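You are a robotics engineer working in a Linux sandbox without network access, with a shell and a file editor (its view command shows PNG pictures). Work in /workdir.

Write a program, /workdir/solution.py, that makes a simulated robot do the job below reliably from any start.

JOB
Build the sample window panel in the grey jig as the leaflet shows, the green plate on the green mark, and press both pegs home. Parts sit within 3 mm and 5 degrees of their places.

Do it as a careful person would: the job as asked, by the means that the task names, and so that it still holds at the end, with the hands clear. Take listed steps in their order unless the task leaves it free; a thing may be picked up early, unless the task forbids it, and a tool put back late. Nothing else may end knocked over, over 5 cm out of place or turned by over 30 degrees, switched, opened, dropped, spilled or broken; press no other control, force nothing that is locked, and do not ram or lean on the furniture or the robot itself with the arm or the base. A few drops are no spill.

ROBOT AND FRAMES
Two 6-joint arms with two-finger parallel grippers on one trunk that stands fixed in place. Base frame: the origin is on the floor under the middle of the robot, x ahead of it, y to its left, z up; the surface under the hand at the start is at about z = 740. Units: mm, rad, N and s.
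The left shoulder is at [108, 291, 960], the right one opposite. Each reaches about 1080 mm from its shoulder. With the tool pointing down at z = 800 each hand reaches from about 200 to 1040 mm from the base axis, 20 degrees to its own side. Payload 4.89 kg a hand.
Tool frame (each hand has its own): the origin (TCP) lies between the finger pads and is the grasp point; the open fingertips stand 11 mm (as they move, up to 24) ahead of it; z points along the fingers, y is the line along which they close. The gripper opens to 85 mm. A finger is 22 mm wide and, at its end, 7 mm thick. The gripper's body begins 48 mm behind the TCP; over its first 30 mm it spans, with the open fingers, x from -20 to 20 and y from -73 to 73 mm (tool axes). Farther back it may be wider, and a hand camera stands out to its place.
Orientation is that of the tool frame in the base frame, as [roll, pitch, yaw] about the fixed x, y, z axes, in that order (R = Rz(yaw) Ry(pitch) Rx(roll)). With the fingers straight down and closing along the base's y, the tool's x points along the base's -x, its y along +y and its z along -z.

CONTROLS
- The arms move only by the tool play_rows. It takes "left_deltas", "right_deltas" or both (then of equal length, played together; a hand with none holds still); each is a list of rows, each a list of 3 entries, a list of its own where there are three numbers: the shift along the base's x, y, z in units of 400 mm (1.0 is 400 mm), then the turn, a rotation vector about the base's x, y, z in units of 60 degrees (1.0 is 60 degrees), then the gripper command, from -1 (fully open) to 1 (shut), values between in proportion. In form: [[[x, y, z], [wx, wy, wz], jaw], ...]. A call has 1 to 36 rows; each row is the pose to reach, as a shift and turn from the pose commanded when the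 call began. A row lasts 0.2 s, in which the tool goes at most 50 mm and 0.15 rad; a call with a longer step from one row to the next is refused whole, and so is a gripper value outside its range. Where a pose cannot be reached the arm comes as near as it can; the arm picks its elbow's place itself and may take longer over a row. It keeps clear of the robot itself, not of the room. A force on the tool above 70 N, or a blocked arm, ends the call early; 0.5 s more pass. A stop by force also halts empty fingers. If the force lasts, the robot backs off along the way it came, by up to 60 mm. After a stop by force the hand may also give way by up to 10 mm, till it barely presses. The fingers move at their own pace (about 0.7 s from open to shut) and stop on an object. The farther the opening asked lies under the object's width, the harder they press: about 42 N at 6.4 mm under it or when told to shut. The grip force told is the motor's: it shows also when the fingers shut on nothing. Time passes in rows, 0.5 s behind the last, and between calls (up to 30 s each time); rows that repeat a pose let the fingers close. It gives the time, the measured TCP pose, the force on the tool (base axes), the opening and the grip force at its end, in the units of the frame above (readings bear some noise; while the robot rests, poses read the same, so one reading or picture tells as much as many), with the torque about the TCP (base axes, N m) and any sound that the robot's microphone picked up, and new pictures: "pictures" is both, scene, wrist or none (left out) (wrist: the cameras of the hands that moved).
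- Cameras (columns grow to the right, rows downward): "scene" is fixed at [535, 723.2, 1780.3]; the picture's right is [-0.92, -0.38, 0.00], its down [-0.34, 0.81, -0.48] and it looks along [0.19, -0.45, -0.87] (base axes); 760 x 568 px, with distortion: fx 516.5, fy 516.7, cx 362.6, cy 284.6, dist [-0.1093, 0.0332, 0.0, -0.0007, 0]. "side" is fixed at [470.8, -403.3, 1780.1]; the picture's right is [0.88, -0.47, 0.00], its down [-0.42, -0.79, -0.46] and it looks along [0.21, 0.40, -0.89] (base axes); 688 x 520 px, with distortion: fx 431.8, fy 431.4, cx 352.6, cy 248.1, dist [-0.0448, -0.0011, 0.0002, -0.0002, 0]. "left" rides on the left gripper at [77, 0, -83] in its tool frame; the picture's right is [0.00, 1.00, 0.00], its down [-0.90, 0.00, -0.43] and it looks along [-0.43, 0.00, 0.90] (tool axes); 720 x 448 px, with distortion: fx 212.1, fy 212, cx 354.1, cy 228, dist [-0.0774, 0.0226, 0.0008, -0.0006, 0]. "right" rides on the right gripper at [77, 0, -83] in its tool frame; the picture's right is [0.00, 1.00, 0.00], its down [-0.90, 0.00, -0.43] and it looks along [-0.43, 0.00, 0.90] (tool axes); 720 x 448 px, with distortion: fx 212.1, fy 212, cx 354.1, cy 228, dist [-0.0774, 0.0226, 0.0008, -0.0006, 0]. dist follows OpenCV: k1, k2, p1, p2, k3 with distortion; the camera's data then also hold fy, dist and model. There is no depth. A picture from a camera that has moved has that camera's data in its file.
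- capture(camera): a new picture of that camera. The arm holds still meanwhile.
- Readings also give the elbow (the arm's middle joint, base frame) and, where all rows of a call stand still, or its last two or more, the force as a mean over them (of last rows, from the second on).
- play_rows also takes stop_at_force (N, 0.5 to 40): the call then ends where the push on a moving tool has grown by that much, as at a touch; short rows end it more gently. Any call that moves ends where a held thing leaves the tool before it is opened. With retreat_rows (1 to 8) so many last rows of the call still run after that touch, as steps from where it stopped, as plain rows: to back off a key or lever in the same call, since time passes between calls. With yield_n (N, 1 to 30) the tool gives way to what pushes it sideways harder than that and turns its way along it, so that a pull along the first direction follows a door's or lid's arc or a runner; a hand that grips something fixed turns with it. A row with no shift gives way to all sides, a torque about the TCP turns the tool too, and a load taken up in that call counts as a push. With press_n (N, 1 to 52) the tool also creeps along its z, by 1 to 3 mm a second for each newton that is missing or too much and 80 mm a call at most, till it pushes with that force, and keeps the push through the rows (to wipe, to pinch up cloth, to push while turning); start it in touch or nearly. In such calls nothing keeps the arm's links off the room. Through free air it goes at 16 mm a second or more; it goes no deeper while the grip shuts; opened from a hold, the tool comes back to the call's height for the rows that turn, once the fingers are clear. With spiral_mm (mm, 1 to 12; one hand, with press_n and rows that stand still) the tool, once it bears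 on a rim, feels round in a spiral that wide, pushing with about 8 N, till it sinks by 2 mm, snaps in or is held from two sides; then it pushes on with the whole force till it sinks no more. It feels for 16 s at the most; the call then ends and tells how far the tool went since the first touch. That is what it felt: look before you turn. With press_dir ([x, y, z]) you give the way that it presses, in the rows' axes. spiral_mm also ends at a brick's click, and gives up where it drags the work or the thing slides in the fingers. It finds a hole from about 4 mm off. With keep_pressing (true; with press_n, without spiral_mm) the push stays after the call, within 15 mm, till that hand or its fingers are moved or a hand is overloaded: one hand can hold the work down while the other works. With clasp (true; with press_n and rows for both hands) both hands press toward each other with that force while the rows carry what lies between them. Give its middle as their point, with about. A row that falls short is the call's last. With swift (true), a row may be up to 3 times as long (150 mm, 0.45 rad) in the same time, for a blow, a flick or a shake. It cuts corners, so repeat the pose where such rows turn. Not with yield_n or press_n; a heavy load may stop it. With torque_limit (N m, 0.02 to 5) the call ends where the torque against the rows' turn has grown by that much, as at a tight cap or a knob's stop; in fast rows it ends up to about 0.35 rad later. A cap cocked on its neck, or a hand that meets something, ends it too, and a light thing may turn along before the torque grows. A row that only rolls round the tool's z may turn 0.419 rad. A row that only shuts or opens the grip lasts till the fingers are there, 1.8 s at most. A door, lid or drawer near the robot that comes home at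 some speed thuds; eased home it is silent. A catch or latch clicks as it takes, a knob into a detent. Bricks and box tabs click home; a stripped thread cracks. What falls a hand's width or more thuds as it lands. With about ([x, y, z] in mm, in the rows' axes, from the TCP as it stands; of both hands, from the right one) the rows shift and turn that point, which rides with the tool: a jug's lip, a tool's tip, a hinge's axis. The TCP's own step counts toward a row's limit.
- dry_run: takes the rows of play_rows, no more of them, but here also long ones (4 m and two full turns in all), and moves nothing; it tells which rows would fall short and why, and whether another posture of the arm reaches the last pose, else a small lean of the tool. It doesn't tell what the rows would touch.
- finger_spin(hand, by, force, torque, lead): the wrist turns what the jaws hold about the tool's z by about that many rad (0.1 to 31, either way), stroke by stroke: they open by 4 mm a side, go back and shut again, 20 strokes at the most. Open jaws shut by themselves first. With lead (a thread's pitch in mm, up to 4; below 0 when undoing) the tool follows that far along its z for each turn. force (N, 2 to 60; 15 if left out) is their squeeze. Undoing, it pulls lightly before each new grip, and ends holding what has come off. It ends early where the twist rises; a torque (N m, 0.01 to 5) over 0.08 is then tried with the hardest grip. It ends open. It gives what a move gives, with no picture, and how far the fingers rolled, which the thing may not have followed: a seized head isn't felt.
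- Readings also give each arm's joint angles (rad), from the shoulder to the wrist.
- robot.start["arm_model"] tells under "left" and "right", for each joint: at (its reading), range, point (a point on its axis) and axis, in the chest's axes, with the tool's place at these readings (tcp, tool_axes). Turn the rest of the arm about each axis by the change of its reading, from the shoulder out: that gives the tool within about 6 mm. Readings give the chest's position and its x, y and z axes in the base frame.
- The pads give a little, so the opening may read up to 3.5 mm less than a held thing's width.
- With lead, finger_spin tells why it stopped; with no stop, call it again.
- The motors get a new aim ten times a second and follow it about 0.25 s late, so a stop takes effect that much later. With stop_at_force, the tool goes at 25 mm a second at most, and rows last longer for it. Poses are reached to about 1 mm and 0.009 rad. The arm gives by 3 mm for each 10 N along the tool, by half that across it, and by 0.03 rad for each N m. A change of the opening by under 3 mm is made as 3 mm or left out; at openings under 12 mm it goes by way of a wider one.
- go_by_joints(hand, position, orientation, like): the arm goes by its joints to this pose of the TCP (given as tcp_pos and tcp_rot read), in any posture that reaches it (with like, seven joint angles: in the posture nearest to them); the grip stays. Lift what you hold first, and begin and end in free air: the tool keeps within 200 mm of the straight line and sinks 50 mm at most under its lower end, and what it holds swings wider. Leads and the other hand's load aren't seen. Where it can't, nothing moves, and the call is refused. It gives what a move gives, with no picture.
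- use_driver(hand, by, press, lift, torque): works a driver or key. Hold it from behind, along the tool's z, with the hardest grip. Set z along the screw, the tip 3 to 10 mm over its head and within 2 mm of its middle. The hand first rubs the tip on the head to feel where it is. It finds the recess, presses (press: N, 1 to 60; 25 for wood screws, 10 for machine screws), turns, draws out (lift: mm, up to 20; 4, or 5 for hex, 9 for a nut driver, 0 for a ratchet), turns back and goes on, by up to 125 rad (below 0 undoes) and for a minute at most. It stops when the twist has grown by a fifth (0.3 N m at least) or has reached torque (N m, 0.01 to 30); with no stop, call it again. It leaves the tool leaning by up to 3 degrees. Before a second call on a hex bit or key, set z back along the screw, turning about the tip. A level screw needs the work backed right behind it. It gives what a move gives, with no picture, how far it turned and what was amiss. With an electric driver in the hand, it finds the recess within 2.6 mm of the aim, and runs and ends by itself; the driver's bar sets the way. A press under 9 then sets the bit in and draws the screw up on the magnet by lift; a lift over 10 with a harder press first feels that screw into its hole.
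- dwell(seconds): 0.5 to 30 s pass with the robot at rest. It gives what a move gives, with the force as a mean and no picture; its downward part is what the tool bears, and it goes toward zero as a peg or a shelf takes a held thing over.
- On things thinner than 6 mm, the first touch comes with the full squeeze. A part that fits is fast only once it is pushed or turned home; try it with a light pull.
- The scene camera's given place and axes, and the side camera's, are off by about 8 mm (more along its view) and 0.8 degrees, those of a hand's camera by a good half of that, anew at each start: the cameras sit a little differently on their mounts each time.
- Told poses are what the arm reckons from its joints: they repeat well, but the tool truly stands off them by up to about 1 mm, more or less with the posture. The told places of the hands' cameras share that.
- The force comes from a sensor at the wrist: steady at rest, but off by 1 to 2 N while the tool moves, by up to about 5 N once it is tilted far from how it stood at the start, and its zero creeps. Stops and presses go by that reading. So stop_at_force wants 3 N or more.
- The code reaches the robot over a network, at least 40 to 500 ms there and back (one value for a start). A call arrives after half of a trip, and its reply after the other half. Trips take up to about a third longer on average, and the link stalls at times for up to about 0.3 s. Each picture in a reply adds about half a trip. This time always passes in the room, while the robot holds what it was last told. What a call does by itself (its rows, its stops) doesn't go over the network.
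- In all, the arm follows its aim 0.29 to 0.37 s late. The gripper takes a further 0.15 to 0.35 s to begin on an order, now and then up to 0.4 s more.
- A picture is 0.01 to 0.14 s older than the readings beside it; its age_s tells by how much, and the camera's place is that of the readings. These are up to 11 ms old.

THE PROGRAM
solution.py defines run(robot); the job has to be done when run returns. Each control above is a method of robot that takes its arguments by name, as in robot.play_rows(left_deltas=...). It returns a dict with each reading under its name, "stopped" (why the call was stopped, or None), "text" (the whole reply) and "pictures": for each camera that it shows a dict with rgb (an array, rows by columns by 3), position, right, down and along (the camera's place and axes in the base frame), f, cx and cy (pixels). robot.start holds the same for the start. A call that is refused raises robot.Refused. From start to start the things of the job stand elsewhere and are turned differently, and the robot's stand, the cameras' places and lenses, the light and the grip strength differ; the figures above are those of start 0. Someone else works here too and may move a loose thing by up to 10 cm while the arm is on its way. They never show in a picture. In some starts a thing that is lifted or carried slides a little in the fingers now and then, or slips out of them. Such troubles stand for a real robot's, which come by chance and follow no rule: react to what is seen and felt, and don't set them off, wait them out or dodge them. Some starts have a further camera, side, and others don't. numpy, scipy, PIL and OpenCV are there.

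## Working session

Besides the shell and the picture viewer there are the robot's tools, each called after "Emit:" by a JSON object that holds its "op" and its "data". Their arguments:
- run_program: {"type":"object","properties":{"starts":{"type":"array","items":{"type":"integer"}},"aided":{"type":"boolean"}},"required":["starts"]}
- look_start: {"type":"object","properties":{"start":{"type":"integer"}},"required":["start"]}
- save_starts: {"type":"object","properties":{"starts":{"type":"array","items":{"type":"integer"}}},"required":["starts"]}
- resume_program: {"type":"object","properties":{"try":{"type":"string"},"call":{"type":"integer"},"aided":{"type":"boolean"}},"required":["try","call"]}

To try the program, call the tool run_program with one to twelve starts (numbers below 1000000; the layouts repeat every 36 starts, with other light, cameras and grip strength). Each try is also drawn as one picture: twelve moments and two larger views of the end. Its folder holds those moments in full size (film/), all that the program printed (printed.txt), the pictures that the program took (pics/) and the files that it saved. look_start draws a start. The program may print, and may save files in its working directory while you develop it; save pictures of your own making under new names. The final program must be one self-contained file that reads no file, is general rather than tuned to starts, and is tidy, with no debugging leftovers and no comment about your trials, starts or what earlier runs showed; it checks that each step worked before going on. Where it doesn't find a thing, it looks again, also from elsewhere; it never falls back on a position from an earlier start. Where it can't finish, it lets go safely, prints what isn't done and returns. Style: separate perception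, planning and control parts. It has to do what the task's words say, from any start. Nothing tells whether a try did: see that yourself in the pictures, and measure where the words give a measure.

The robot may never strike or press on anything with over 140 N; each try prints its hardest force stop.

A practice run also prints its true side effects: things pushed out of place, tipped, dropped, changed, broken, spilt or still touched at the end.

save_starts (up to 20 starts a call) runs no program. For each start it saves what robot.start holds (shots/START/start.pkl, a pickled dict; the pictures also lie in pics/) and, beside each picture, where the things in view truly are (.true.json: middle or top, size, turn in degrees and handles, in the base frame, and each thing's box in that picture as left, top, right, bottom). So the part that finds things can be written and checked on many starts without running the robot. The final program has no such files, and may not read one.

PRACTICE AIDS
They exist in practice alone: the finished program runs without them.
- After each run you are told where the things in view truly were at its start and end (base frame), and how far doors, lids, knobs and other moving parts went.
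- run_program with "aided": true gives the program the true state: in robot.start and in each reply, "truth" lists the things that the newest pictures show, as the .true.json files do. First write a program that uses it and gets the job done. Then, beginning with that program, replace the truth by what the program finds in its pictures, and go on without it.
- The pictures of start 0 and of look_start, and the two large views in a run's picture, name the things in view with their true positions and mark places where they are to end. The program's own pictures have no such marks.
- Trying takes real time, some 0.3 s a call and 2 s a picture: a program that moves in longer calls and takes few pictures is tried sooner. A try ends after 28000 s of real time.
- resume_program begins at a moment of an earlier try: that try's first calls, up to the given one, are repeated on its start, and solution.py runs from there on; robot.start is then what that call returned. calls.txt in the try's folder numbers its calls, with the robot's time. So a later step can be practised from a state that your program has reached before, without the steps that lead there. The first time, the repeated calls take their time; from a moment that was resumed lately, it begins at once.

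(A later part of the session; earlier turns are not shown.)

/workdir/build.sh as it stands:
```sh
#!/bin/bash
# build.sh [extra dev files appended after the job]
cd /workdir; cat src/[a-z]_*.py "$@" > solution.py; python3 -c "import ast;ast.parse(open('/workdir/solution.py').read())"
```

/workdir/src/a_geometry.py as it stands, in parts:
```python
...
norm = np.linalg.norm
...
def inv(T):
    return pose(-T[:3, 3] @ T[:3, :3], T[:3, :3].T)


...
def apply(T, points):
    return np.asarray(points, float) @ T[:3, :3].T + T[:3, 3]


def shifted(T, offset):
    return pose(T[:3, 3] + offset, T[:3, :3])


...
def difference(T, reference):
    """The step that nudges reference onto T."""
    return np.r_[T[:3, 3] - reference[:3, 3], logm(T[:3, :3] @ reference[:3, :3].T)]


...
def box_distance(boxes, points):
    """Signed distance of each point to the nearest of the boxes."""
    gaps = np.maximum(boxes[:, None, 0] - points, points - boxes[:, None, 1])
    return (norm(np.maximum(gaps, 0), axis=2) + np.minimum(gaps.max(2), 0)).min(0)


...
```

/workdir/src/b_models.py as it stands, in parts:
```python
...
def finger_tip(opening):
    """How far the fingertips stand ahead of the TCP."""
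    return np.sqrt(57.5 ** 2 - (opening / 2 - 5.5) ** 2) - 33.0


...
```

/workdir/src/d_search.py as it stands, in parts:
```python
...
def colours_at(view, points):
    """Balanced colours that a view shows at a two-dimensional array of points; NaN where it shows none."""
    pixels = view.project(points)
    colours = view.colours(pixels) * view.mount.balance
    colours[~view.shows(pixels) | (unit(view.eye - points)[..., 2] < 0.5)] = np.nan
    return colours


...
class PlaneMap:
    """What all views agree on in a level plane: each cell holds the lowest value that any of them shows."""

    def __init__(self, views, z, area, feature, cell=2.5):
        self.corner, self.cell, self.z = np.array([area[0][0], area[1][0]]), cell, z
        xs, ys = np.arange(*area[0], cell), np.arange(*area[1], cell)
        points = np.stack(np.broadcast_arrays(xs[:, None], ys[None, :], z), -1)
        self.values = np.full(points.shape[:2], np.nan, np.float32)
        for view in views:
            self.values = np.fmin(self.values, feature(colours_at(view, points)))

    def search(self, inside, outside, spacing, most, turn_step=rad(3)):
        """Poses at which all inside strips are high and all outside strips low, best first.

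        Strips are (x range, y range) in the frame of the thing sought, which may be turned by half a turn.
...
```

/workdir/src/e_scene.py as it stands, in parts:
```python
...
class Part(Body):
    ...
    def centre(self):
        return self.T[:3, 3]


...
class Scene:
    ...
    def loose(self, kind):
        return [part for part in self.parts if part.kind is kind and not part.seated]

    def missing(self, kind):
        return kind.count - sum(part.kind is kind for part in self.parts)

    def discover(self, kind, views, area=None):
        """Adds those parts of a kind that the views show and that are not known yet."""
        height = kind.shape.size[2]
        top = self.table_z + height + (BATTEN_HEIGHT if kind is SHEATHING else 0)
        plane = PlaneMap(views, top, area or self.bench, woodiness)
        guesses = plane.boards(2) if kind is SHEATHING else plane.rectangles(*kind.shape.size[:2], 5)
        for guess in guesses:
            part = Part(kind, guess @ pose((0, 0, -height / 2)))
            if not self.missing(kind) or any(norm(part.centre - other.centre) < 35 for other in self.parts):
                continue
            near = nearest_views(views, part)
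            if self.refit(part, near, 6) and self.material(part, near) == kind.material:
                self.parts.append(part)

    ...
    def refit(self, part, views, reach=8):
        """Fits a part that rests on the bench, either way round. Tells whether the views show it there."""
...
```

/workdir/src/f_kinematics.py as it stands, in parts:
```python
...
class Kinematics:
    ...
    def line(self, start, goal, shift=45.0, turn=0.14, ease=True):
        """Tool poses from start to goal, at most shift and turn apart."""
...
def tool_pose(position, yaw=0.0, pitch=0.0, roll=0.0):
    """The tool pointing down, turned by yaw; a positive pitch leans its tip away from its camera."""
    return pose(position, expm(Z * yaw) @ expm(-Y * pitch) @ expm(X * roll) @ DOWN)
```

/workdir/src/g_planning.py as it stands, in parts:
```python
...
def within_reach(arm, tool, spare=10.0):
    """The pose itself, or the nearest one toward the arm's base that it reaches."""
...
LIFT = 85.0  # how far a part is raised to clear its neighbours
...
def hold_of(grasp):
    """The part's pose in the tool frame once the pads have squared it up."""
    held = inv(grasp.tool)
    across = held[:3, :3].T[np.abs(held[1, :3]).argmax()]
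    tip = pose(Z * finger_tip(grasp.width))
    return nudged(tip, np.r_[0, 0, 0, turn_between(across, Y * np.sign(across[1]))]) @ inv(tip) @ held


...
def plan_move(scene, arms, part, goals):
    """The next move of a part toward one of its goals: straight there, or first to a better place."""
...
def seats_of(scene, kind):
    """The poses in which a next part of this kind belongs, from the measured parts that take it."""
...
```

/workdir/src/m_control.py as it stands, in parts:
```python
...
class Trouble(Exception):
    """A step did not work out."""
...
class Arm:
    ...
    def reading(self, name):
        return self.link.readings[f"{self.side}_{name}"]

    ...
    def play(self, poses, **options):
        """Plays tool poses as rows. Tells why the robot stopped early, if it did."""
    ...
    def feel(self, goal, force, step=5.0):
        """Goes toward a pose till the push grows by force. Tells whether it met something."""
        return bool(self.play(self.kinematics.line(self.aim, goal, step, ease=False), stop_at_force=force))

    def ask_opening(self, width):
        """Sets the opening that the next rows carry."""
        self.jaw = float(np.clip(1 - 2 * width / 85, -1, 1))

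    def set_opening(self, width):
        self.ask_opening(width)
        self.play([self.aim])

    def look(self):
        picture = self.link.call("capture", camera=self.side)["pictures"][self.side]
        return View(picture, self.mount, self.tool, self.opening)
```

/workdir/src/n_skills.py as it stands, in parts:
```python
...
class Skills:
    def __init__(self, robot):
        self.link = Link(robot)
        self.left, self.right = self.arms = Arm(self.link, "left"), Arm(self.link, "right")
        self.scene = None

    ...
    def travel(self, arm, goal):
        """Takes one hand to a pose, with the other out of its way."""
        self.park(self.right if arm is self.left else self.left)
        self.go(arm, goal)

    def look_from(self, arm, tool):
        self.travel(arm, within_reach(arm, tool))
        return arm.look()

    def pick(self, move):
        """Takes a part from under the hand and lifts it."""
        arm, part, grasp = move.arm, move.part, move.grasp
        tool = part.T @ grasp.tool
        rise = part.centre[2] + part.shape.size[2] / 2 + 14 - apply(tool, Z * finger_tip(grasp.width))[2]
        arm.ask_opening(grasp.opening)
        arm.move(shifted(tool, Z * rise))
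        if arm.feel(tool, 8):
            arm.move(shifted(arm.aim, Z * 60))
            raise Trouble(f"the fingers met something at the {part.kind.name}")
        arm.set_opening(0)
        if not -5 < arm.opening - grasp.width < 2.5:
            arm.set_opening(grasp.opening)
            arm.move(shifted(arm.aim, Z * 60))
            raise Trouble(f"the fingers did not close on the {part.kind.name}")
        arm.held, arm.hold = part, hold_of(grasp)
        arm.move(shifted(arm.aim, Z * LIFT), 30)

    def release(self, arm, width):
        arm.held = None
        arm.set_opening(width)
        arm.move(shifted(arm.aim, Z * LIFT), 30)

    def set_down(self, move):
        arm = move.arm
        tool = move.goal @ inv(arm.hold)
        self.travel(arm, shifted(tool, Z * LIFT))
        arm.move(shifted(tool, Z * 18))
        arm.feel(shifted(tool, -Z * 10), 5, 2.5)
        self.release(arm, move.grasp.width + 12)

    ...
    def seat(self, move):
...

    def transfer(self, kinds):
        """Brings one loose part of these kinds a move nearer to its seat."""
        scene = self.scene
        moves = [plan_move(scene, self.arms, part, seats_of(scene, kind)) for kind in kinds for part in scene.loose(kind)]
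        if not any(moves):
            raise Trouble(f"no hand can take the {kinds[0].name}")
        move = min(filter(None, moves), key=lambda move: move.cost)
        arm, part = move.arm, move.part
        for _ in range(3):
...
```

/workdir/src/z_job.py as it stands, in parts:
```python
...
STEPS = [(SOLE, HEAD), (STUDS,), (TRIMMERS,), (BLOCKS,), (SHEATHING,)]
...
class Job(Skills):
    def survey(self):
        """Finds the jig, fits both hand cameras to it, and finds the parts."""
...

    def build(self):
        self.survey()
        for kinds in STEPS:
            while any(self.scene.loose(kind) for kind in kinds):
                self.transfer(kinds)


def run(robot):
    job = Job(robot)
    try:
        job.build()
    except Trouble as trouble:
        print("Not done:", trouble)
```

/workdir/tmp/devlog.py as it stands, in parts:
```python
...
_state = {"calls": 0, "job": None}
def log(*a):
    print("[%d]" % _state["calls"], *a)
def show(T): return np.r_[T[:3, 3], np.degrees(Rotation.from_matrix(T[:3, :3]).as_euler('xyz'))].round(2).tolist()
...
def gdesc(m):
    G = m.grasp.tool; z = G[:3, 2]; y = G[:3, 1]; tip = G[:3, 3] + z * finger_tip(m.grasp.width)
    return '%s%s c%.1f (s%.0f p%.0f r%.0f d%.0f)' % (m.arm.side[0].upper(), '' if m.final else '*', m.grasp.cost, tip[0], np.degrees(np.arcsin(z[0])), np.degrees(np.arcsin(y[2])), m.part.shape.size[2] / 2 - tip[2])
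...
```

View /workdir/runs/008_start3/film.png

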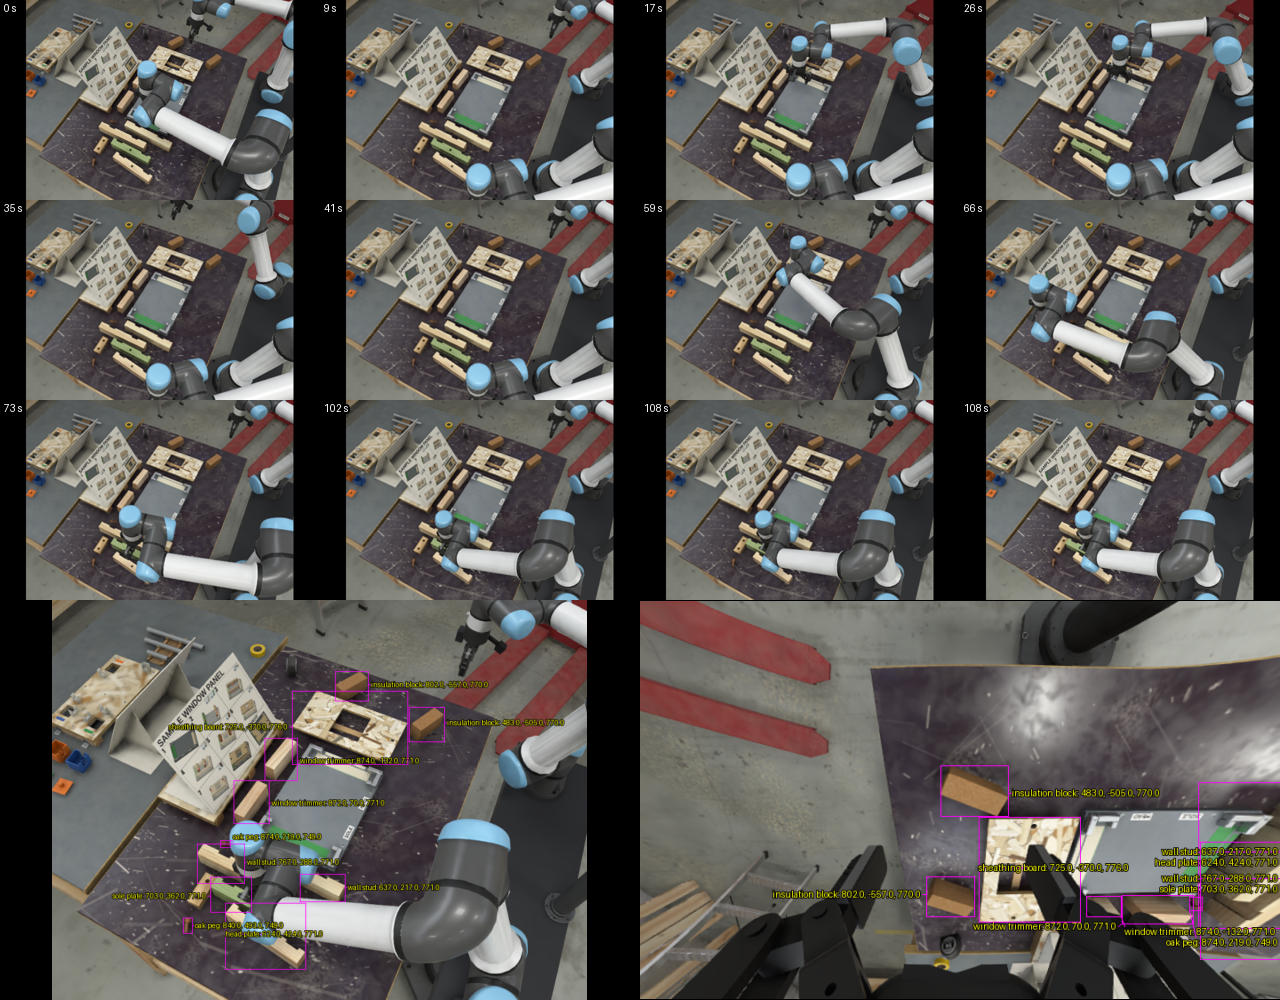

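```bash
cd /workdir && python3 - <<'E'
p='src/d_search.py'; s=open(p).read()
s=s.replace('''        self.values = np.full(points.shape[:2], np.nan, np.float32)
        for view in views:
            self.values = np.fmin(self.values, feature(colours_at(view, points)))
''','''        self.values = np.full(points.shape[:2], np.nan, np.float32)
        for view in views:
            self.values = np.fmin(self.values, feature(colours_at(view, points)))
        for body in known:
            inside = box_distance(body.shape.boxes, apply(inv(body.T), points.reshape(-1, 3))) < 3
            self.values[inside.reshape(self.values.shape)] = 0
''').replace("def __init__(self, views, z, area, feature, cell=2.5):","def __init__(self, views, z, area, feature, known=(), cell=2.5):")
open(p,'w').write(s)
p='src/e_scene.py'; s=open(p).read()
s=s.replace("plane = PlaneMap(views, top, area or self.bench, woodiness)","plane = PlaneMap(views, top, area or self.bench, woodiness, self.parts)")
open(p,'w').write(s)

p='src/n_skills.py'; s=open(p).read()
a=s.index('    def pick(self, move):'); b=s.index('    def release(')
s=s[:a]+'''    def check_place(self, part, view):
        """Updates a loose part and its neighbours from a view, in which it has to be where it was."""
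        if not self.scene.refit(part, [view]):
            raise Trouble(f"the {part.kind.name} is not where it was")
        for other in self.scene.parts:
            if other is not part and not other.seated and norm(other.centre - part.centre) < 200:
                self.scene.refit(other, [view], 5)

    def pick(self, move):
        """Takes a part from under the hand and lifts it."""
        arm, part, grasp = move.arm, move.part, move.grasp
        tool = part.T @ grasp.tool
        rise = part.centre[2] + part.shape.size[2] / 2 + 12 - apply(tool, Z * finger_tip(grasp.width))[2]
        arm.ask_opening(grasp.opening)
        arm.move(shifted(tool, Z * rise))
        self.check_place(part, arm.look())
        tool = part.T @ grasp.tool
        if norm(difference(shifted(tool, Z * rise), arm.aim)[:3]) > 2:
            arm.move(shifted(tool, Z * rise))
        if arm.feel(tool, 8):
            raise Trouble(f"the fingers met something at the {part.kind.name}")
        arm.set_opening(0)
        if not -5 < arm.opening - grasp.width < 2.5:
            arm.set_opening(grasp.opening)
            raise Trouble(f"the fingers did not close on the {part.kind.name}")
        log("   gripped", arm.opening, arm.reading("gripper_force"), arm.push)
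        arm.held, arm.hold = part, hold_of(grasp)
        arm.move(shifted(arm.aim, Z * LIFT), 30)

'''+s[b:]
a=s.index('    def transfer(')
s=s[:a]+'''    def best_move(self, parts):
        moves = [plan_move(self.scene, self.arms, part, seats_of(self.scene, part.kind)) for part in parts]
        if not any(moves):
            raise Trouble(f"no hand can take the {parts[0].kind.name}")
        return min(filter(None, moves), key=lambda move: move.cost)

    def transfer(self, move):
        """Looks at a part from above, plans anew from what is seen, and carries the move out."""
        part = move.part
        for _ in range(3):
            arm = move.arm
            arm.ask_opening(85)
            self.check_place(part, self.look_from(arm, shifted(part.T @ move.grasp.tool, Z * LIFT)))
            move = self.best_move([part])
            if move.arm is arm:
                break
        log("move", part.kind.name, gdesc(move), show(part.T))
        above = shifted(part.T @ move.grasp.tool, Z * LIFT)
        if norm(difference(above, move.arm.aim) * [1, 1, 1, 99, 99, 99]) > 25:
            self.travel(move.arm, above)
        self.pick(move)
        if move.final:
            self.seat(move)
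        else:
            self.set_down(move)

    def back_off(self):
        """Raises a hand that is low, after a step that failed."""
        for arm in self.arms:
            if arm.held and arm.opening < 6:
                arm.held = None
            if not arm.held and arm.aim[2, 3] < self.scene.table_z + 170:
                arm.play(arm.kinematics.line(arm.aim, within_reach(arm, shifted(arm.aim, Z * 100), 2), 25))

    def search_near(self, kind, place):
        """Looks for a missing part from several sides of the place where it was last known."""
        arm = min(self.arms, key=lambda arm: norm(place - arm.kinematics.base))
        heading = np.arctan2(*(place - arm.kinematics.base)[1::-1])
        area = [(value - 260, value + 260) for value in place[:2]]
        arm.ask_opening(85)
        views = []
        for turn, height in ((0, 230), (1.3, 260), (-1.3, 260), (0, 330)):
            tool = tool_pose([*place[:2], self.scene.table_z + height], heading + turn)
            views.append(self.look_from(arm, shifted(tool, -40 * tool[:3, 0] * np.sign(abs(turn)))))
            if len(views) > 1:
                self.scene.discover(kind, views, area)
            if not self.scene.missing(kind):
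                return


'''
open(p,'w').write(s)
p='src/z_job.py'; s=open(p).read()
a=s.index('    def build(self):'); b=s.index('def run(')
s=s[:a]+'''    def do_step(self, kinds):
        """Seats all parts of these kinds, looking for a part anew whenever its move fails."""
        for _ in range(10):
            parts = [part for kind in kinds for part in self.scene.loose(kind)]
            if not parts:
                return
            move = self.best_move(parts)
            try:
                self.transfer(move)
            except Trouble as trouble:
                print("Trying again:", trouble)
                self.back_off()
                self.scene.parts.remove(move.part)
                self.search_near(move.part.kind, move.part.centre)
                if self.scene.missing(move.part.kind):
                    raise Trouble(f"the {move.part.kind.name} was not found again") from trouble

    def build(self):
        self.survey()
        for kinds in STEPS:
            self.do_step(kinds)


'''+s[b:]
open(p,'w').write(s)
E
./build.sh tmp/devlog.py
```

```text
(no output)
```

Emit:
{"op": "run_program", "data": {"starts": [3,1,4,17]}}

```text
start 3: the program ran to its end; ended at 172 s after 69 calls; force stops 0; side effects: none; picture: runs/009_start3/film.png
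truly, at the start (base frame, mm): sole plate middle [677.0, 347.0, 771.0], turned 179.0 degrees; head plate middle [624.0, 424.0, 771.0], turned 172.0 degrees; wall stud middle [637.0, 217.0, 771.0], turned 178.0 degrees; window trimmer middle [872.0, 70.0, 771.0], turned -92.0 degrees; insulation block middle [483.0, -505.0, 770.0], turned -23.0 degrees; wall stud middle [767.0, 288.0, 771.0], turned -180.0 degrees; window trimmer middle [874.0, -132.0, 771.0], turned -95.0 degrees; insulation block middle [802.0, -557.0, 770.0], turned -26.0 degrees; sheathing board middle [725.0, -370.0, 776.0], turned 0.0 degrees; oak peg middle [840.0, 493.0, 749.0], turned 53.0 degrees; oak peg middle [874.0, 219.0, 749.0], turned -152.0 degrees
truly, at the end (base frame, mm): sole plate middle [680.0, 120.0, 789.0], turned 180.0 degrees; head plate middle [632.0, 447.0, 759.0], turned 175.0 degrees; wall stud middle [637.0, 217.0, 771.0], turned 178.0 degrees; window trimmer middle [872.0, 70.0, 771.0], turned -92.0 degrees; insulation block middle [483.0, -505.0, 770.0], turned -23.0 degrees; wall stud middle [767.0, 288.0, 771.0], turned -180.0 degrees; window trimmer middle [874.0, -132.0, 771.0], turned -95.0 degrees; insulation block middle [802.0, -557.0, 770.0], turned -26.0 degrees; sheathing board middle [725.0, -370.0, 776.0], turned 0.0 degrees; oak peg middle [840.0, 493.0, 749.0], turned 53.0 degrees; oak peg middle [874.0, 219.0, 749.0], turned -152.0 degrees
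[35] jig [679.87, -41.1, 757.5, -0.07, 0.02, -0.02] [('boar', [724.0, -369.0], 0), ('stud', [636.0, 216.0], 178), ('stud', [766.0, 288.0], -180), ('sole', [677.0, 346.0], 179), ('head', [623.0, 423.0], 173), ('trim', [872.0, 69.0], 88), ('trim', [874.0, -132.0], 85), ('insu', [482.0, -504.0], 67), ('insu', [801.0, -556.0], 64)]
[37]     refit sole plate True [1.0, 0.75] [-0.5 -0.2  0.1] [ 0.1  0.6 -0.3]
[37] move sole plate L c0.0 (s0 p0 r0 d28) [677.01, 346.5, 769.79, 0.12, 0.0, 178.77]
[39]     refit sole plate True [0.91, 0.7] [ 0.1 -0.3 -0. ] [ 0.1  0.3 -0.3]
[41]    gripped 38.1 27.0 [ 0.3 -0.4  0.3]
[44]     refit_held sole plate True [0.93] [0.4 0.7 0.9] [-0.2 10.1 -1.7]
[44]     refit_assembly  True [0.97] [-0.4 -0.4 -0.2] [-1.2 -1.   0.5]
[46]     refit_held sole plate True [0.9, 0.9, 0.9] [0.2 0.3 0.3] [-0.   0.5  0.7]
[46]     refit_assembly  True [0.89] [-0.1  0.1 -0.2] [-1.1 -0.3  0.8]
[46]    before entry off(part axes) [-0.4  0.1 28.7] mrad [-1.1  1.5 -2.5]
[47]    after entry False off(part axes) [-0.3  0.1 17.6] mrad [-1.1  1.5 -2.5] [-0.2 -0.2  0.3] [0.02, -0.09, 0.0]
[48]    after descent False off(part axes) [-0.9 -0.1  0.9] mrad [-2.1  6.5 -1.6] [0.1 1.8 9.2] [0.07, -0.25, 0.04]
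[51]     refit_assembly  True [0.96] [ 0.4 -0.2 -0.1] [ 0.8  0.6 -1.8]
[51]     refit_seated sole plate True [0.94] [0.4 0.1 0.8] [ 0.1 -4.3 -0.2]
[51]    seated at [-0.4, 160.9, 32.28, 0.0, -0.25, 179.99]
[54]     refit head plate True [0.99, 0.75] [-0.3  2.1  1.6] [ 0.  -0.8 -1.5]
[54] move head plate L c0.0 (s0 p0 r0 d28) [623.82, 422.8, 769.36, 0.25, -0.06, 172.33]
[56]     refit head plate True [0.93, 0.68] [-0.2  0.2  0.1] [-0.  -0.1  0.2]
[58]    gripped 38.1 26.7 [ 1.  -0.5  0.1]
[60] STOP stopped in row 5 (left hand): the held thing left the tool; the commanded pose is now the measured one
Trying again: the left arm was stopped: stopped in row 5 (left hand): the held thing left the tool; the commanded pose is now the measured one
Not done: the head plate was not found again

start 1: the program ran to its end; ended at 385 s after 226 calls; force stops 1, the hardest at 77 N; side effects: none; picture: runs/009_start1/film.png
truly, at the start (base frame, mm): sole plate middle [625.0, 500.0, 771.0], turned 179.0 degrees; head plate middle [601.0, 571.0, 771.0], turned 174.0 degrees; wall stud middle [547.0, 356.0, 771.0], turned 180.0 degrees; window trimmer middle [889.0, 428.0, 771.0], turned 86.0 degrees; insulation block middle [467.0, -416.0, 770.0], turned -115.0 degrees; wall stud middle [642.0, 432.0, 771.0], turned -177.0 degrees; window trimmer middle [832.0, 10.0, 771.0], turned -103.0 degrees; insulation block middle [645.0, -436.0, 770.0], turned -89.0 degrees; sheathing board middle [675.0, -220.0, 776.0], turned 0.0 degrees; oak peg middle [889.0, 606.0, 749.0], turned 46.0 degrees; oak peg middle [618.0, 676.0, 749.0], turned 35.0 degrees
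truly, at the end (base frame, mm): sole plate middle [630.0, 275.0, 793.0], turned 180.0 degrees; head plate middle [631.0, -52.0, 789.0], turned 0.0 degrees; wall stud middle [540.0, 107.0, 823.0], turned -92.0 degrees; window trimmer middle [631.0, 34.0, 789.0], turned -1.0 degrees; insulation block middle [556.0, -108.0, 801.0], turned -90.0 degrees; wall stud middle [712.0, 109.0, 789.0], turned 90.0 degrees; window trimmer middle [626.0, 185.0, 823.0], turned 178.0 degrees; insulation block middle [631.0, -9.0, 788.0], turned 90.0 degrees; sheathing board middle [675.0, -220.0, 776.0], turned 0.0 degrees; oak peg middle [889.0, 606.0, 749.0], turned 46.0 degrees; oak peg middle [618.0, 676.0, 749.0], turned 35.0 degrees
.13]
[183]    after descent False off(part axes) [-1.4 -0.3 -0.7] mrad [ 1.5 -6.9 -1.1] [-4.  -1.1  5.9] [0.04, -0.24, 0.0]
[186]     refit_assembly  False [0.38] [0. 0. 0.] [0. 0. 0.]
[186]     refit_seated trimmer True [0.96] [ 0.7 -0.6 -1.1] [ 0.1 -7.8  1.5]
[186]    seated at [0.73, -75.55, 30.44, 0.0, -0.44, 0.24]
[190]     refit insulation block True [1.0] [ 0.6  0.1 -0.5] [-0. -0. -1.]
[190] move insulation block R c0.0 (s0 p0 r0 d11) [645.96, -436.17, 769.28, 0.01, -0.07, -179.35]
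[192]     refit insulation block True [1.0] [-0.   0.3 -0. ] [-0.  -0.7  0.4]
[194]    gripped 46.4 38.6 [-0.2  0.5  0.5]
[198]     refit_held insulation block True [0.7, 0.68, 0.51] [0.8 0.2 1.5] [  0.  -34.2  -1.2]
[198]     refit_assembly  False [0.37] [0. 0. 0.] [0. 0. 0.]
[200]     refit_held insulation block True [0.75, 0.75, 0.51] [-0.6 -0.2  0.3] [ 0.1 -1.   0.8]
[200]     refit_assembly  False [0.35] [0. 0. 0.] [0. 0. 0.]
[200]    before entry off(part axes) [-1.  -0.1 69. ] mrad [ 3.8 -3.5 -2.1]
[201]    after entry True off(part axes) [-0.2  0.1 60.5] mrad [ 3.8 -3.5 -2.1] [-0.5 -0.9  0.7] [0.07, 0.12, -0.02]
[205]     refit_held insulation block True [0.78, 0.8, 0.45] [ 0.5 -0.  -0.3] [0.1 3.3 0.1]
[205]     refit_assembly  False [0.35] [0. 0. 0.] [0. 0. 0.]
[205]    before entry off(part axes) [-0.   0.1 68.1] mrad [-1.3  4.8 -1.8]
[206]    after entry False off(part axes) [-0.  -0.2 57.2] mrad [-1.3  4.8 -1.8] [0.  1.1 0. ] [-0.01, 0.07, -0.01]
[207]    after descent False off(part axes) [-0.1 -0.2 16.5] mrad [ 1.9 -0.2  5.1] [-1.  -0.1 -0.2] [0.1, 0.07, -0.04]
[210]     refit_assembly  False [0.45] [0. 0. 0.] [0. 0. 0.]
[210]     refit_seated insulation block False [0.0] [0. 0. 0.] [0. 0. 0.]
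[210]    seated at [0.06, -118.3, 30.5, -0.0, 0.0, -0.0]
[212]     refit insulation block True [1.0] [-2.4 -0.4 -0.2] [-0.   0.2  2.3]
[212] move insulation block R c0.0 (s0 p0 r0 d11) [469.37, -415.72, 769.39, -0.05, 0.05, 154.79]
[214]     refit insulation block True [0.99] [0.2 0.1 0.2] [-0.   0.7 -1.5]
[216]    gripped 46.4 38.4 [-0.4  0.8 -0.3]
[218] STOP stopped in row 13 (right hand): the force on the tool passed its limit at 77 N (the readings are from after the stop); the commanded pose is now the measured one
Trying again: the right arm was stopped: stopped in row 13 (right hand): the force on the tool passed its limit at 77 N (the readings are from after the stop); the commanded pose is now the measured one
Not done: the insulation block was not found again

start 4: the program ran to its end; ended at 277 s after 119 calls; force stops 0; side effects: none; picture: runs/009_start4/film.png
truly, at the start (base frame, mm): sole plate middle [665.0, 439.0, 771.0], turned -179.0 degrees; head plate middle [850.0, 603.0, 771.0], turned -2.0 degrees; wall stud middle [692.0, 300.0, 771.0], turned -2.0 degrees; window trimmer middle [881.0, 166.0, 771.0], turned -97.0 degrees; insulation block middle [522.0, -463.0, 770.0], turned 120.0 degrees; wall stud middle [651.0, 372.0, 771.0], turned -3.0 degrees; window trimmer middle [876.0, -52.0, 771.0], turned 77.0 degrees; insulation block middle [737.0, -489.0, 770.0], turned -177.0 degrees; sheathing board middle [725.0, -270.0, 776.0], turned 0.0 degrees; oak peg middle [548.0, 508.0, 749.0], turned -24.0 degrees; oak peg middle [928.0, 340.0, 749.0], turned 131.0 degrees
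truly, at the end (base frame, mm): sole plate middle [680.0, 221.0, 789.0], turned 180.0 degrees; head plate middle [680.0, -105.0, 792.0], turned 0.0 degrees; wall stud middle [714.0, 85.0, 777.0], turned 25.0 degrees; window trimmer middle [902.0, 161.0, 771.0], turned -82.0 degrees; insulation block middle [522.0, -463.0, 770.0], turned 120.0 degrees; wall stud middle [455.0, 44.0, 770.0], turned -35.0 degrees; window trimmer middle [876.0, -52.0, 771.0], turned 77.0 degrees; insulation block middle [737.0, -489.0, 770.0], turned -177.0 degrees; sheathing board middle [725.0, -270.0, 776.0], turned 0.0 degrees; oak peg middle [548.0, 508.0, 749.0], turned -24.0 degrees; oak peg middle [928.0, 340.0, 749.0], turned 131.0 degrees; leaflet middle [1041.0, 63.0, 923.0], turned -90.0 degrees
True [0.89] [-0.5  0.   0.6] [-0.2 -0.3  0.2]
[78]    before entry off(part axes) [-0.2  0.4 68.3] mrad [ -1.5 -27.8  -7.5]
[79]    after entry False off(part axes) [ 0.1  0.4 58. ] mrad [-0.7  5.2 -0.5] [ 0.2 -1.   2.3] [0.13, 0.06, -0.17]
[80]    after descent True off(part axes) [ 0.4  0.4 33.7] mrad [-0.6  1.2 -0.5] [-0.4 -0.1  1.7] [-0.1, 0.0, -0.16]
[84]     refit_held stud True [0.12, 0.68, 0.78] [ 1.3 -0.4  2.2] [ -0.2 129.9  -4.9]
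[84]     refit_assembly  True [0.92] [-0.7  0.2  0.4] [-0.4 -0.  -0. ]
[84]    before entry off(part axes) [ 1.4  0.3 70. ] mrad [ -0.5 130.4  -9.4]
[85]    after entry False off(part axes) [-0.1  0.2 57.6] mrad [ 0.4 -2.6 -3.5] [-0.3  0.3  0. ] [0.0, 0.04, -0.01]
[86]    after descent True off(part axes) [ 0.2  0.6 35.7] mrad [ 1.4 -2.6 -7.4] [0.2 0.2 1.7] [-0.04, -0.01, -0.12]
[90]     refit_held stud True [0.14, 0.6, 0.6] [-0.6 -0.3 -0.5] [  0.1 147.   -8.1]
[90]     refit_assembly  True [0.9] [ 0.2  0.  -0.1] [ 0.1 -0.1 -0.4]
[90]    before entry off(part axes) [-0.5 -0.5 68. ] mrad [  0.2 146.3  -6.2]
[91]    after entry False off(part axes) [-0.6 -0.  57. ] mrad [ 3.9  1.4 -1. ] [-0.2  0.5 -0.1] [0.12, -0.06, -0.01]
[92]    after descent True off(part axes) [-1.2  0.4 36.2] mrad [ 2.  -0.7  1.5] [ 0.  -0.6  3.9] [0.27, -0.03, 0.0]
[96]     refit_held stud False [0.03, 0.06, 0.59] [0. 0. 0.] [0. 0. 0.]
[96]     refit_assembly  True [0.96] [-1.7 -3.9  1. ] [-1.  -0.3 -2. ]
[96]    before entry off(part axes) [-3.6  1.5 67.6] mrad [-0.2 -1.7  2. ]
[97]    after entry False off(part axes) [-0.4 -0.5 57.9] mrad [ 1.8 -2.7  3.5] [0.  3.3 0.7] [-0.03, -0.07, 0.08]
[98]    after descent True off(part axes) [-1.8 -0.1 43.7] mrad [-0.3  2.3  5. ] [ 0.2  3.8 -0.7] [0.12, -0.09, 0.13]
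[103]     refit_assembly  True [0.57] [ 2.3 -5.1 -1. ] [0.7 3.1 5.6]
[103]     refit_seated stud False [0.35] [0. 0. 0.] [0. 0. 0.]
[103]    seated at [-81.91, -0.05, 31.5, 0.0, 0.0, -90.04]
[105]     refit stud True [1.0, 0.75] [0.4 1.1 1.2] [ 0.  -1.   1.2]
[105] move stud L c0.0 (s0 p0 r0 d28) [692.53, 301.45, 770.64, 0.1, -0.09, -2.09]
[107]     refit stud True [1.0, 0.64] [ 0.1  0.  -0.4] [ 0.  -0.2  0.2]
[109]    gripped 38.0 25.3 [ 0.  -0.5  1.3]
[111] STOP stopped in row 11 (left hand): the held thing left the tool; the commanded pose is now the measured one
Trying again: the left arm was stopped: stopped in row 11 (left hand): the held thing left the tool; the commanded pose is now the measured one
Not done: the stud was not found again

start 17: the program ran to its end; ended at 237 s after 121 calls; force stops 0; side effects: none; picture: runs/009_start17/film.png
truly, at the start (base frame, mm): sole plate middle [625.0, 450.0, 771.0], turned 179.0 degrees; head plate middle [625.0, 520.0, 771.0], turned -179.0 degrees; wall stud middle [633.0, 306.0, 771.0], turned -5.0 degrees; window trimmer middle [917.0, 380.0, 771.0], turned -10.0 degrees; insulation block middle [544.0, -470.0, 770.0], turned -49.0 degrees; wall stud middle [655.0, 380.0, 771.0], turned 1.0 degrees; window trimmer middle [828.0, 71.0, 771.0], turned 107.0 degrees; insulation block middle [778.0, -476.0, 770.0], turned 30.0 degrees; sheathing board middle [675.0, -270.0, 776.0], turned 0.0 degrees; oak peg middle [958.0, 448.0, 749.0], turned -19.0 degrees; oak peg middle [670.0, 597.0, 749.0], turned 126.0 degrees
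truly, at the end (base frame, mm): sole plate middle [630.0, 221.0, 789.0], turned 180.0 degrees; head plate middle [630.0, -105.0, 792.0], turned 0.0 degrees; wall stud middle [622.0, 118.0, 817.0], turned -96.0 degrees; window trimmer middle [917.0, 380.0, 771.0], turned -10.0 degrees; insulation block middle [544.0, -470.0, 770.0], turned -49.0 degrees; wall stud middle [540.0, 61.0, 821.0], turned -81.0 degrees; window trimmer middle [828.0, 71.0, 771.0], turned 107.0 degrees; insulation block middle [778.0, -476.0, 770.0], turned 30.0 degrees; sheathing board middle [675.0, -270.0, 776.0], turned 0.0 degrees; oak peg middle [958.0, 448.0, 749.0], turned -19.0 degrees; oak peg middle [670.0, 597.0, 749.0], turned 126.0 degrees; leaflet middle [994.0, 60.0, 923.0], turned -90.0 degrees
  refit_assembly  True [0.96] [0.1 0.2 0. ] [ 0.1 -0.  -0.4]
[80]    before entry off(part axes) [ 0.1  0.5 67.7] mrad [-2.2 -0.9  0.3]
[81]    after entry False off(part axes) [-0.3  0.2 57.7] mrad [-0.2  4.1 -4.6] [ 0.8 -0.6  1.5] [0.05, -0.1, -0.15]
[82]    after descent True off(part axes) [ 0.5  0.5 26.6] mrad [ 5.   2.1 -4.6] [-0.5 -0.4 -0.8] [-0.12, -0.13, 0.06]
[86]     refit_held stud True [0.05, 0.83, 0.83] [-0.3  0.2  2.2] [ -0.1 158.8  -0.6]
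[86]     refit_assembly  True [0.98] [ 0.2  0.3 -0.1] [ 0.1 -0.   0.1]
[86]    before entry off(part axes) [ 0.1 -1.  69.8] mrad [ -2.7 160.8   3.5]
[87]    after entry False off(part axes) [-0.4 -0.  57.5] mrad [ 3.3 -0.2 -1.9] [ 0.9 -0.1  0. ] [-0.02, 0.0, -0.06]
[88]    after descent True off(part axes) [-0.1  0.4 29.9] mrad [ 1.1 -5.2 -2.3] [ 0.3 -1.1  0.1] [-0.25, -0.1, -0.01]
[92]     refit_held stud False [0.15, 0.11, 0.57] [0. 0. 0.] [0. 0. 0.]
[92]     refit_assembly  True [0.96] [-0.4 -0.5 -0.1] [ 0.   0.  -0.4]
[92]    before entry off(part axes) [-0.9  0.2 67.9] mrad [0.1 3.8 4.9]
[93]    after entry False off(part axes) [-0.3  0.1 57.3] mrad [0.1 1.8 4.9] [-0.3 -0.4  0.2] [-0.14, -0.03, 0.02]
[94]    after descent True off(part axes) [-0.   0.4 30.2] mrad [0.1 3.8 3.9] [-0.1 -0.5  1.4] [0.07, -0.05, -0.04]
[98]     refit_held stud False [0.1, 0.14, 0.58] [0. 0. 0.] [0. 0. 0.]
[98]     refit_assembly  True [0.96] [ 0.4 -0.4 -0. ] [ 0.  -0.1 -0.1]
[98]    before entry off(part axes) [-0.3 -0.3 68.3] mrad [ 0.1  1.8 -2. ]
[99]    after entry False off(part axes) [-0.2 -0.5 57. ] mrad [1.  1.8 0.2] [0.2 0.1 0.4] [-0.09, -0.07, 0.08]
[100]    after descent True off(part axes) [ 0.6 -0.2 29.7] mrad [ 0.1 -2.2 -5. ] [-0.2  0.5  1.5] [-0.24, -0.06, -0.03]
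[105]     refit_assembly  True [0.71] [-0.2  1.1 -0.3] [ 0.3 -0.8 -1.3]
[105]     refit_seated stud False [0.58] [0. 0. 0.] [0. 0. 0.]
[105]    seated at [-81.41, -0.17, 31.5, 0.0, 0.0, -89.97]
[107]     refit stud True [0.97, 0.74] [1.4 1.5 0.6] [-0.1 -0.7 -0.3]
[107] move stud L c0.0 (s0 p0 r0 d28) [633.69, 306.6, 769.74, 0.01, -0.08, -5.45]
[109]     refit stud True [0.96, 0.68] [-1.5  0.1  0.2] [ 0.   0.1 -0.4]
[111]    gripped 37.9 22.6 [-0.2  0.8 -0.1]
[113] STOP stopped in row 11 (left hand): the held thing left the tool; the commanded pose is now the measured one
Trying again: the left arm was stopped: stopped in row 11 (left hand): the held thing left the tool; the commanded pose is now the measured one
Not done: the stud was not found again
```

```bash
cd /workdir && python3 - <<'E'
p='tmp/devlog.py'; s=open(p).read()
s=s.replace('''    print("[%d]" % _state["calls"], *a)''','''    with open("log.txt", "a") as f: print("[%d]" % _state["calls"], *a, file=f)''')
open(p,'w').write(s)
E
grep -E "seated at|entry|descent|move|gripped" runs/009_start1/printed.txt | cut -c1-150 | head -52; grep -E "^\[(5|6|7)" runs/009_start17/printed.txt | cut -c1-150 | tail -22
```

```text
[37] move sole plate L c0.0 (s0 p0 r0 d28) [624.79, 499.6, 771.03, 0.29, -0.0, 179.12]
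[41]    gripped 38.1 38.3 [-0.9 -0.4 -0.1]
[46]    before entry off(part axes) [-0.4  0.1 28.7] mrad [-3.8 -2.5  4.5]
[47]    after entry False off(part axes) [-0.2 -0.7 18.3] mrad [-3.8 -2.5  4.5] [0.8 0.  0.2] [-0.02, 0.05, 0.01]
[48]    after descent False off(part axes) [ 0.1  0.  -0.6] mrad [-0.6  3.5  3.5] [-1.3  0.8  6.4] [-0.11, -0.24, -0.02]
[51]    seated at [0.23, 161.12, 30.96, -0.0, 0.23, -179.84]
[54] move head plate L c0.0 (s0 p0 r0 d28) [600.63, 570.01, 769.93, 0.2, 0.06, 174.42]
[58]    gripped 38.1 38.6 [ 0.1 -0.7 -0.2]
[64]    before entry off(part axes) [ 1.2 -0.1 29.1] mrad [-1.3  6.4 -2.6]
[65]    after entry False off(part axes) [-0.4 -0.  17.7] mrad [-1.3  6.4 -2.6] [-0.2  0.1  0.5] [0.02, -0.02, 0.0]
[66]    after descent True off(part axes) [0.5 0.2 5.9] mrad [-1.3 -3.6 -2.6] [ 1.  -0.3 -0.5] [0.05, -0.03, 0.0]
[70]    before entry off(part axes) [-0.5  0.5 29.4] mrad [-0.2 13.8 -2.2]
[71]    after entry False off(part axes) [-0.1 -0.2 17.9] mrad [0.7 0.8 5.9] [0.2 0.3 0. ] [-0.01, 0.03, 0.01]
[72]    after descent False off(part axes) [ 0.3 -0.6 -0.4] mrad [-0.4 -4.2  2.9] [-1.4  1.3  6.8] [-0.02, -0.24, 0.0]
[75]    seated at [-0.1, -161.05, 30.81, -0.01, -0.49, 0.09]
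[78] move stud L c0.0 (s0 p0 r0 d28) [641.27, 431.32, 770.46, 0.02, 0.1, -177.13]
[82]    gripped 38.1 38.3 [ 0.5 -0.4  0.2]
[87]    before entry off(part axes) [ 0.   0.8 65.8] mrad [ -2.5 -29.2  -0.8]
[88]    after entry False off(part axes) [ 0.4  0.2 56.4] mrad [ 2.6 -4.2 -0.9] [1.  0.7 0.3] [0.0, 0.03, -0.13]
[89]    after descent False off(part axes) [ 0.1 -0.3  0.7] mrad [-1.4 -8.2  1.2] [-2.9  0.3 11.7] [0.32, 0.02, 0.02]
[92]    seated at [81.04, 0.24, 30.19, 0.01, -0.2, 90.06]
[94] move stud L c0.0 (s0 p0 r0 d28) [546.3, 356.66, 770.72, -0.05, 0.04, 179.57]
[98]    gripped 38.1 38.7 [ 0.6 -0.1 -0.1]
[103]    before entry off(part axes) [ 0.5  0.3 67.3] mrad [ 2.2 10.8  5.3]
[104]    after entry False off(part axes) [ 0.5  0.1 57.3] mrad [-2.8  1.8  3.2] [-0.4  0.6  1.2] [-0.12, 0.05, 0.02]
[105]    after descent True off(part axes) [ 0.4 -0.1 28.5] mrad [-0.8 -6.2  0.2] [0.1 0.2 0.3] [-0.01, 0.06, 0.0]
[109]    before entry off(part axes) [ 0.8 -0.3 69.1] mrad [  -1.4 -190.8   -2. ]
[110]    after entry False off(part axes) [ 1.  -0.4 56.3] mrad [  2.3 -11.8  -4.9] [-1.4 -0.1 -2. ] [-0.33, -0.1, -0.04]
[111]    after descent True off(part axes) [ 0.9  0.1 36.7] mrad [ 0.3 -4.8 -3.5] [-0.8  1.3 -1.2] [-0.27, -0.08, -0.1]
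[115]    before entry off(part axes) [-1.5 -0.2 67.4] mrad [   1.  -155.4    0.4]
[116]    after entry False off(part axes) [-0.7 -0.  58. ] mrad [-0.6 -2.4  0.2] [-0.7  2.8  2.7] [-0.29, -0.14, -0.07]
[117]    after descent True off(part axes) [ 0.9 -0.1 29.1] mrad [-0.6 -0.4 -2.8] [-0.6 -0.8  0.6] [0.03, -0.14, -0.03]
[121]    before entry off(part axes) [-0.8  0.4 67. ] mrad [-2.  -2.3 -1.1]
[122]    after entry False off(part axes) [-0.2 -0.4 57.1] mrad [2.8 4.7 7.2] [ 0.8  0.4 -0.5] [-0.06, -0.09, -0.01]
[123]    after descent True off(part axes) [ 0.5 -0.3 28.7] mrad [2.9 2.7 7.2] [-0.2  0.3  1. ] [-0.25, -0.2, -0.05]
[128]    seated at [-80.93, -0.14, 31.5, 0.0, 0.0, -90.07]
[130] move trimmer L c0.0 (s0 p0 r0 d28) [830.8, 9.2, 771.08, -0.01, 0.05, 76.54]
[134]    gripped 38.1 38.3 [ 0.1  1.  -0.3]
[139]    before entry off(part axes) [ 0.1 -0.6 68.9] mrad [-5.7  5.9  2.2]
[140]    after entry True off(part axes) [-0.3 -1.  67.6] mrad [-3.7  3.9  1.2] [-0.3  0.5 -1.5] [0.04, 0.03, -0.03]
[144]    before entry off(part axes) [-0.5  0.3 68.4] mrad [1.4 2.6 2.3]
[145]    after entry True off(part axes) [-0.6 -0.7 66.6] mrad [1.2 8.6 4.3] [ 0.7  0.2 -0.2] [0.02, 0.04, 0.0]
[149]    before entry off(part axes) [-0.   0.4 68.3] mrad [ 1.2  5.4 -2.4]
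[150]    after entry True off(part axes) [-0.5 -0.5 66.5] mrad [ 2.4 10.4  1.6] [ 0.4  1.  -1.6] [-0.04, 0.01, 0.01]
[154]    before entry off(part axes) [-0.2  0.1 67.9] mrad [1.4 5.9 0.5]
[155]    after entry True off(part axes) [-0.1 -0.5 66.8] mrad [2.4 1.9 4.4] [0.6 0.  0.3] [-0.03, 0.06, 0.0]
[160]    seated at [0.06, 75.03, 31.5, 0.0, 0.0, 0.16]
[162] move trimmer L c0.0 (s0 p0 r0 d28) [888.52, 428.07, 770.53, -0.02, 0.02, 86.06]
[166]    gripped 38.1 38.2 [ 0.  -0.6  2.3]
[171]    before entry off(part axes) [ 2.2  0.8 70.2] mrad [  0.2 -16.2  -3.5]
[172]    after entry True off(part axes) [ 2.9  0.  62.8] mrad [ -4.8 -14.2  -3.4] [-0.9  0.1 -3.8] [-0.01, -0.2, -0.08]
[176]    before entry off(part axes) [ 1.1 -0.4 71.1] mrad [2.4 1.5 3.3]
[51]     refit_seated sole plate True [0.87] [0.5 0.1 1. ] [ 0.1 -5.1  0.7]
[51]    seated at [-0.49, 160.91, 32.47, 0.01, -0.29, -179.96]
[54]     refit head plate True [0.99, 0.73] [-0.5  1.8  0.9] [ 0.  -0.8  2. ]
[54] move head plate L c0.0 (s0 p0 r0 d28) [624.5, 519.54, 770.79, 0.1, 0.12, -179.08]
[56]     refit head plate True [0.93, 0.7] [-0.   0.3  0.2] [ 0.2 -0.7  0.5]
[58]    gripped 37.9 22.8 [ 0.2 -0.7 -0.3]
[62]     refit_held head plate True [0.98] [-1.1  1.4  0.2] [ -0.4 -11.    0.1]
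[62]     refit_assembly  True [0.84] [-0.3  1.2  0.2] [ 0.7  1.3 -1.3]
[64]     refit_held head plate True [0.98] [ 0.1 -0.1 -0.6] [ 0.  -1.1  2.4]
[64]     refit_assembly  True [0.83] [-0.   0.1 -0.2] [ 0.9 -0.7  2.4]
[64]    before entry off(part axes) [ 0.1 -0.3 28.8] mrad [-4.4 -0.9 -1.1]
[65]    after entry False off(part axes) [ 0.3 -0.3 18. ] mrad [-2.4 -1.9 -1.1] [-0.2  0.2  0.5] [-0.1, -0.13, 0.01]
[66]    after descent False off(part axes) [ 0.8 -0.2 -0.8] mrad [-2.4 -3.9 -1.1] [-1.3  1.5  7.2] [-0.07, -0.22, 0.03]
[69]     refit_assembly  True [0.87] [ 0.1 -0.3 -0.1] [-0.5  1.  -1.3]
[69]     refit_seated head plate True [0.86] [-0.3 -0.   0.5] [-0.1  1.   1.8]
[69]    seated at [-0.31, -161.05, 31.95, -0.0, 0.06, 0.1]
[71]     refit stud True [0.99, 0.81] [ 0.3  2.3 -0.3] [-0.  -1.4 -3.6]
[71] move stud L c0.0 (s0 p0 r0 d28) [654.75, 380.41, 770.49, 0.02, -0.16, 0.8]
[73]     refit stud True [0.97, 0.72] [ 0.1  0.2 -0.3] [ 0.1  0.3 -0.4]
[75]    gripped 37.9 22.7 [-0.8  1.   0.7]
[78]     refit_held stud True [0.9] [-0.7 -0.3 -0.6] [ 0.1 15.2 -2.1]
[78]     refit_assembly  True [0.96] [ 0.2 -0.9  0.3] [ 0.5 -0.4  3.6]
```

```bash
cd /workdir/runs/009_start17 && ls pics | grep png | tail -22 | tr '\n' ' '; sed -n 76,88p calls.txt; cd ../../tmp; cat mont.py
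```

```text
070_left.png 078_left.png 080_left.png 086_left.png 088_left.png 091_left.png 097_left.png 099_left.png 102_left.png 106_left.png 109_left.png 113_left.png 116_left.png 120_left.png 123_left.png 128_left.png 130_left.png 132_left.png 139_left.png 141_left.png 144_left.png 146_left.png 76 160.6 s play_rows
77 164.3 s play_rows
78 164.4 s capture
79 165.4 s play_rows
80 165.5 s capture
81 168.5 s play_rows
82 172.0 s play_rows
83 172.0 s capture
84 173.8 s play_rows
85 174.8 s play_rows
86 174.8 s capture
87 178.5 s play_rows
88 181.7 s play_rows
import sys,cv2,numpy as np
def mont(files,cols,out,scale=1.0):
    ims=[cv2.imread(f) if isinstance(f,str) else f for f in files]
    ims=[cv2.resize(i,None,fx=scale,fy=scale,interpolation=cv2.INTER_AREA if scale<1 else cv2.INTER_CUBIC) for i in ims]
    h=max(i.shape[0] for i in ims); w=max(i.shape[1] for i in ims)
    rows=(len(ims)+cols-1)//cols
    M=np.zeros((rows*h,cols*w,3),np.uint8)
    for k,i in enumerate(ims):
        M[k//cols*h:k//cols*h+i.shape[0],k%cols*w:k%cols*w+i.shape[1]]=i
    cv2.imwrite(out,M)
if __name__=='__main__':
    mont(sys.argv[4:],int(sys.argv[2]),sys.argv[1],float(sys.argv[3]))
```

```bash
cd /workdir/runs/009_start17/pics && python3 ../../../tmp/mont.py ../../../tmp/a.png 2 1.0 097_left.png 099_left.png 102_left.png 106_left.png
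```

```text
(no output)
```

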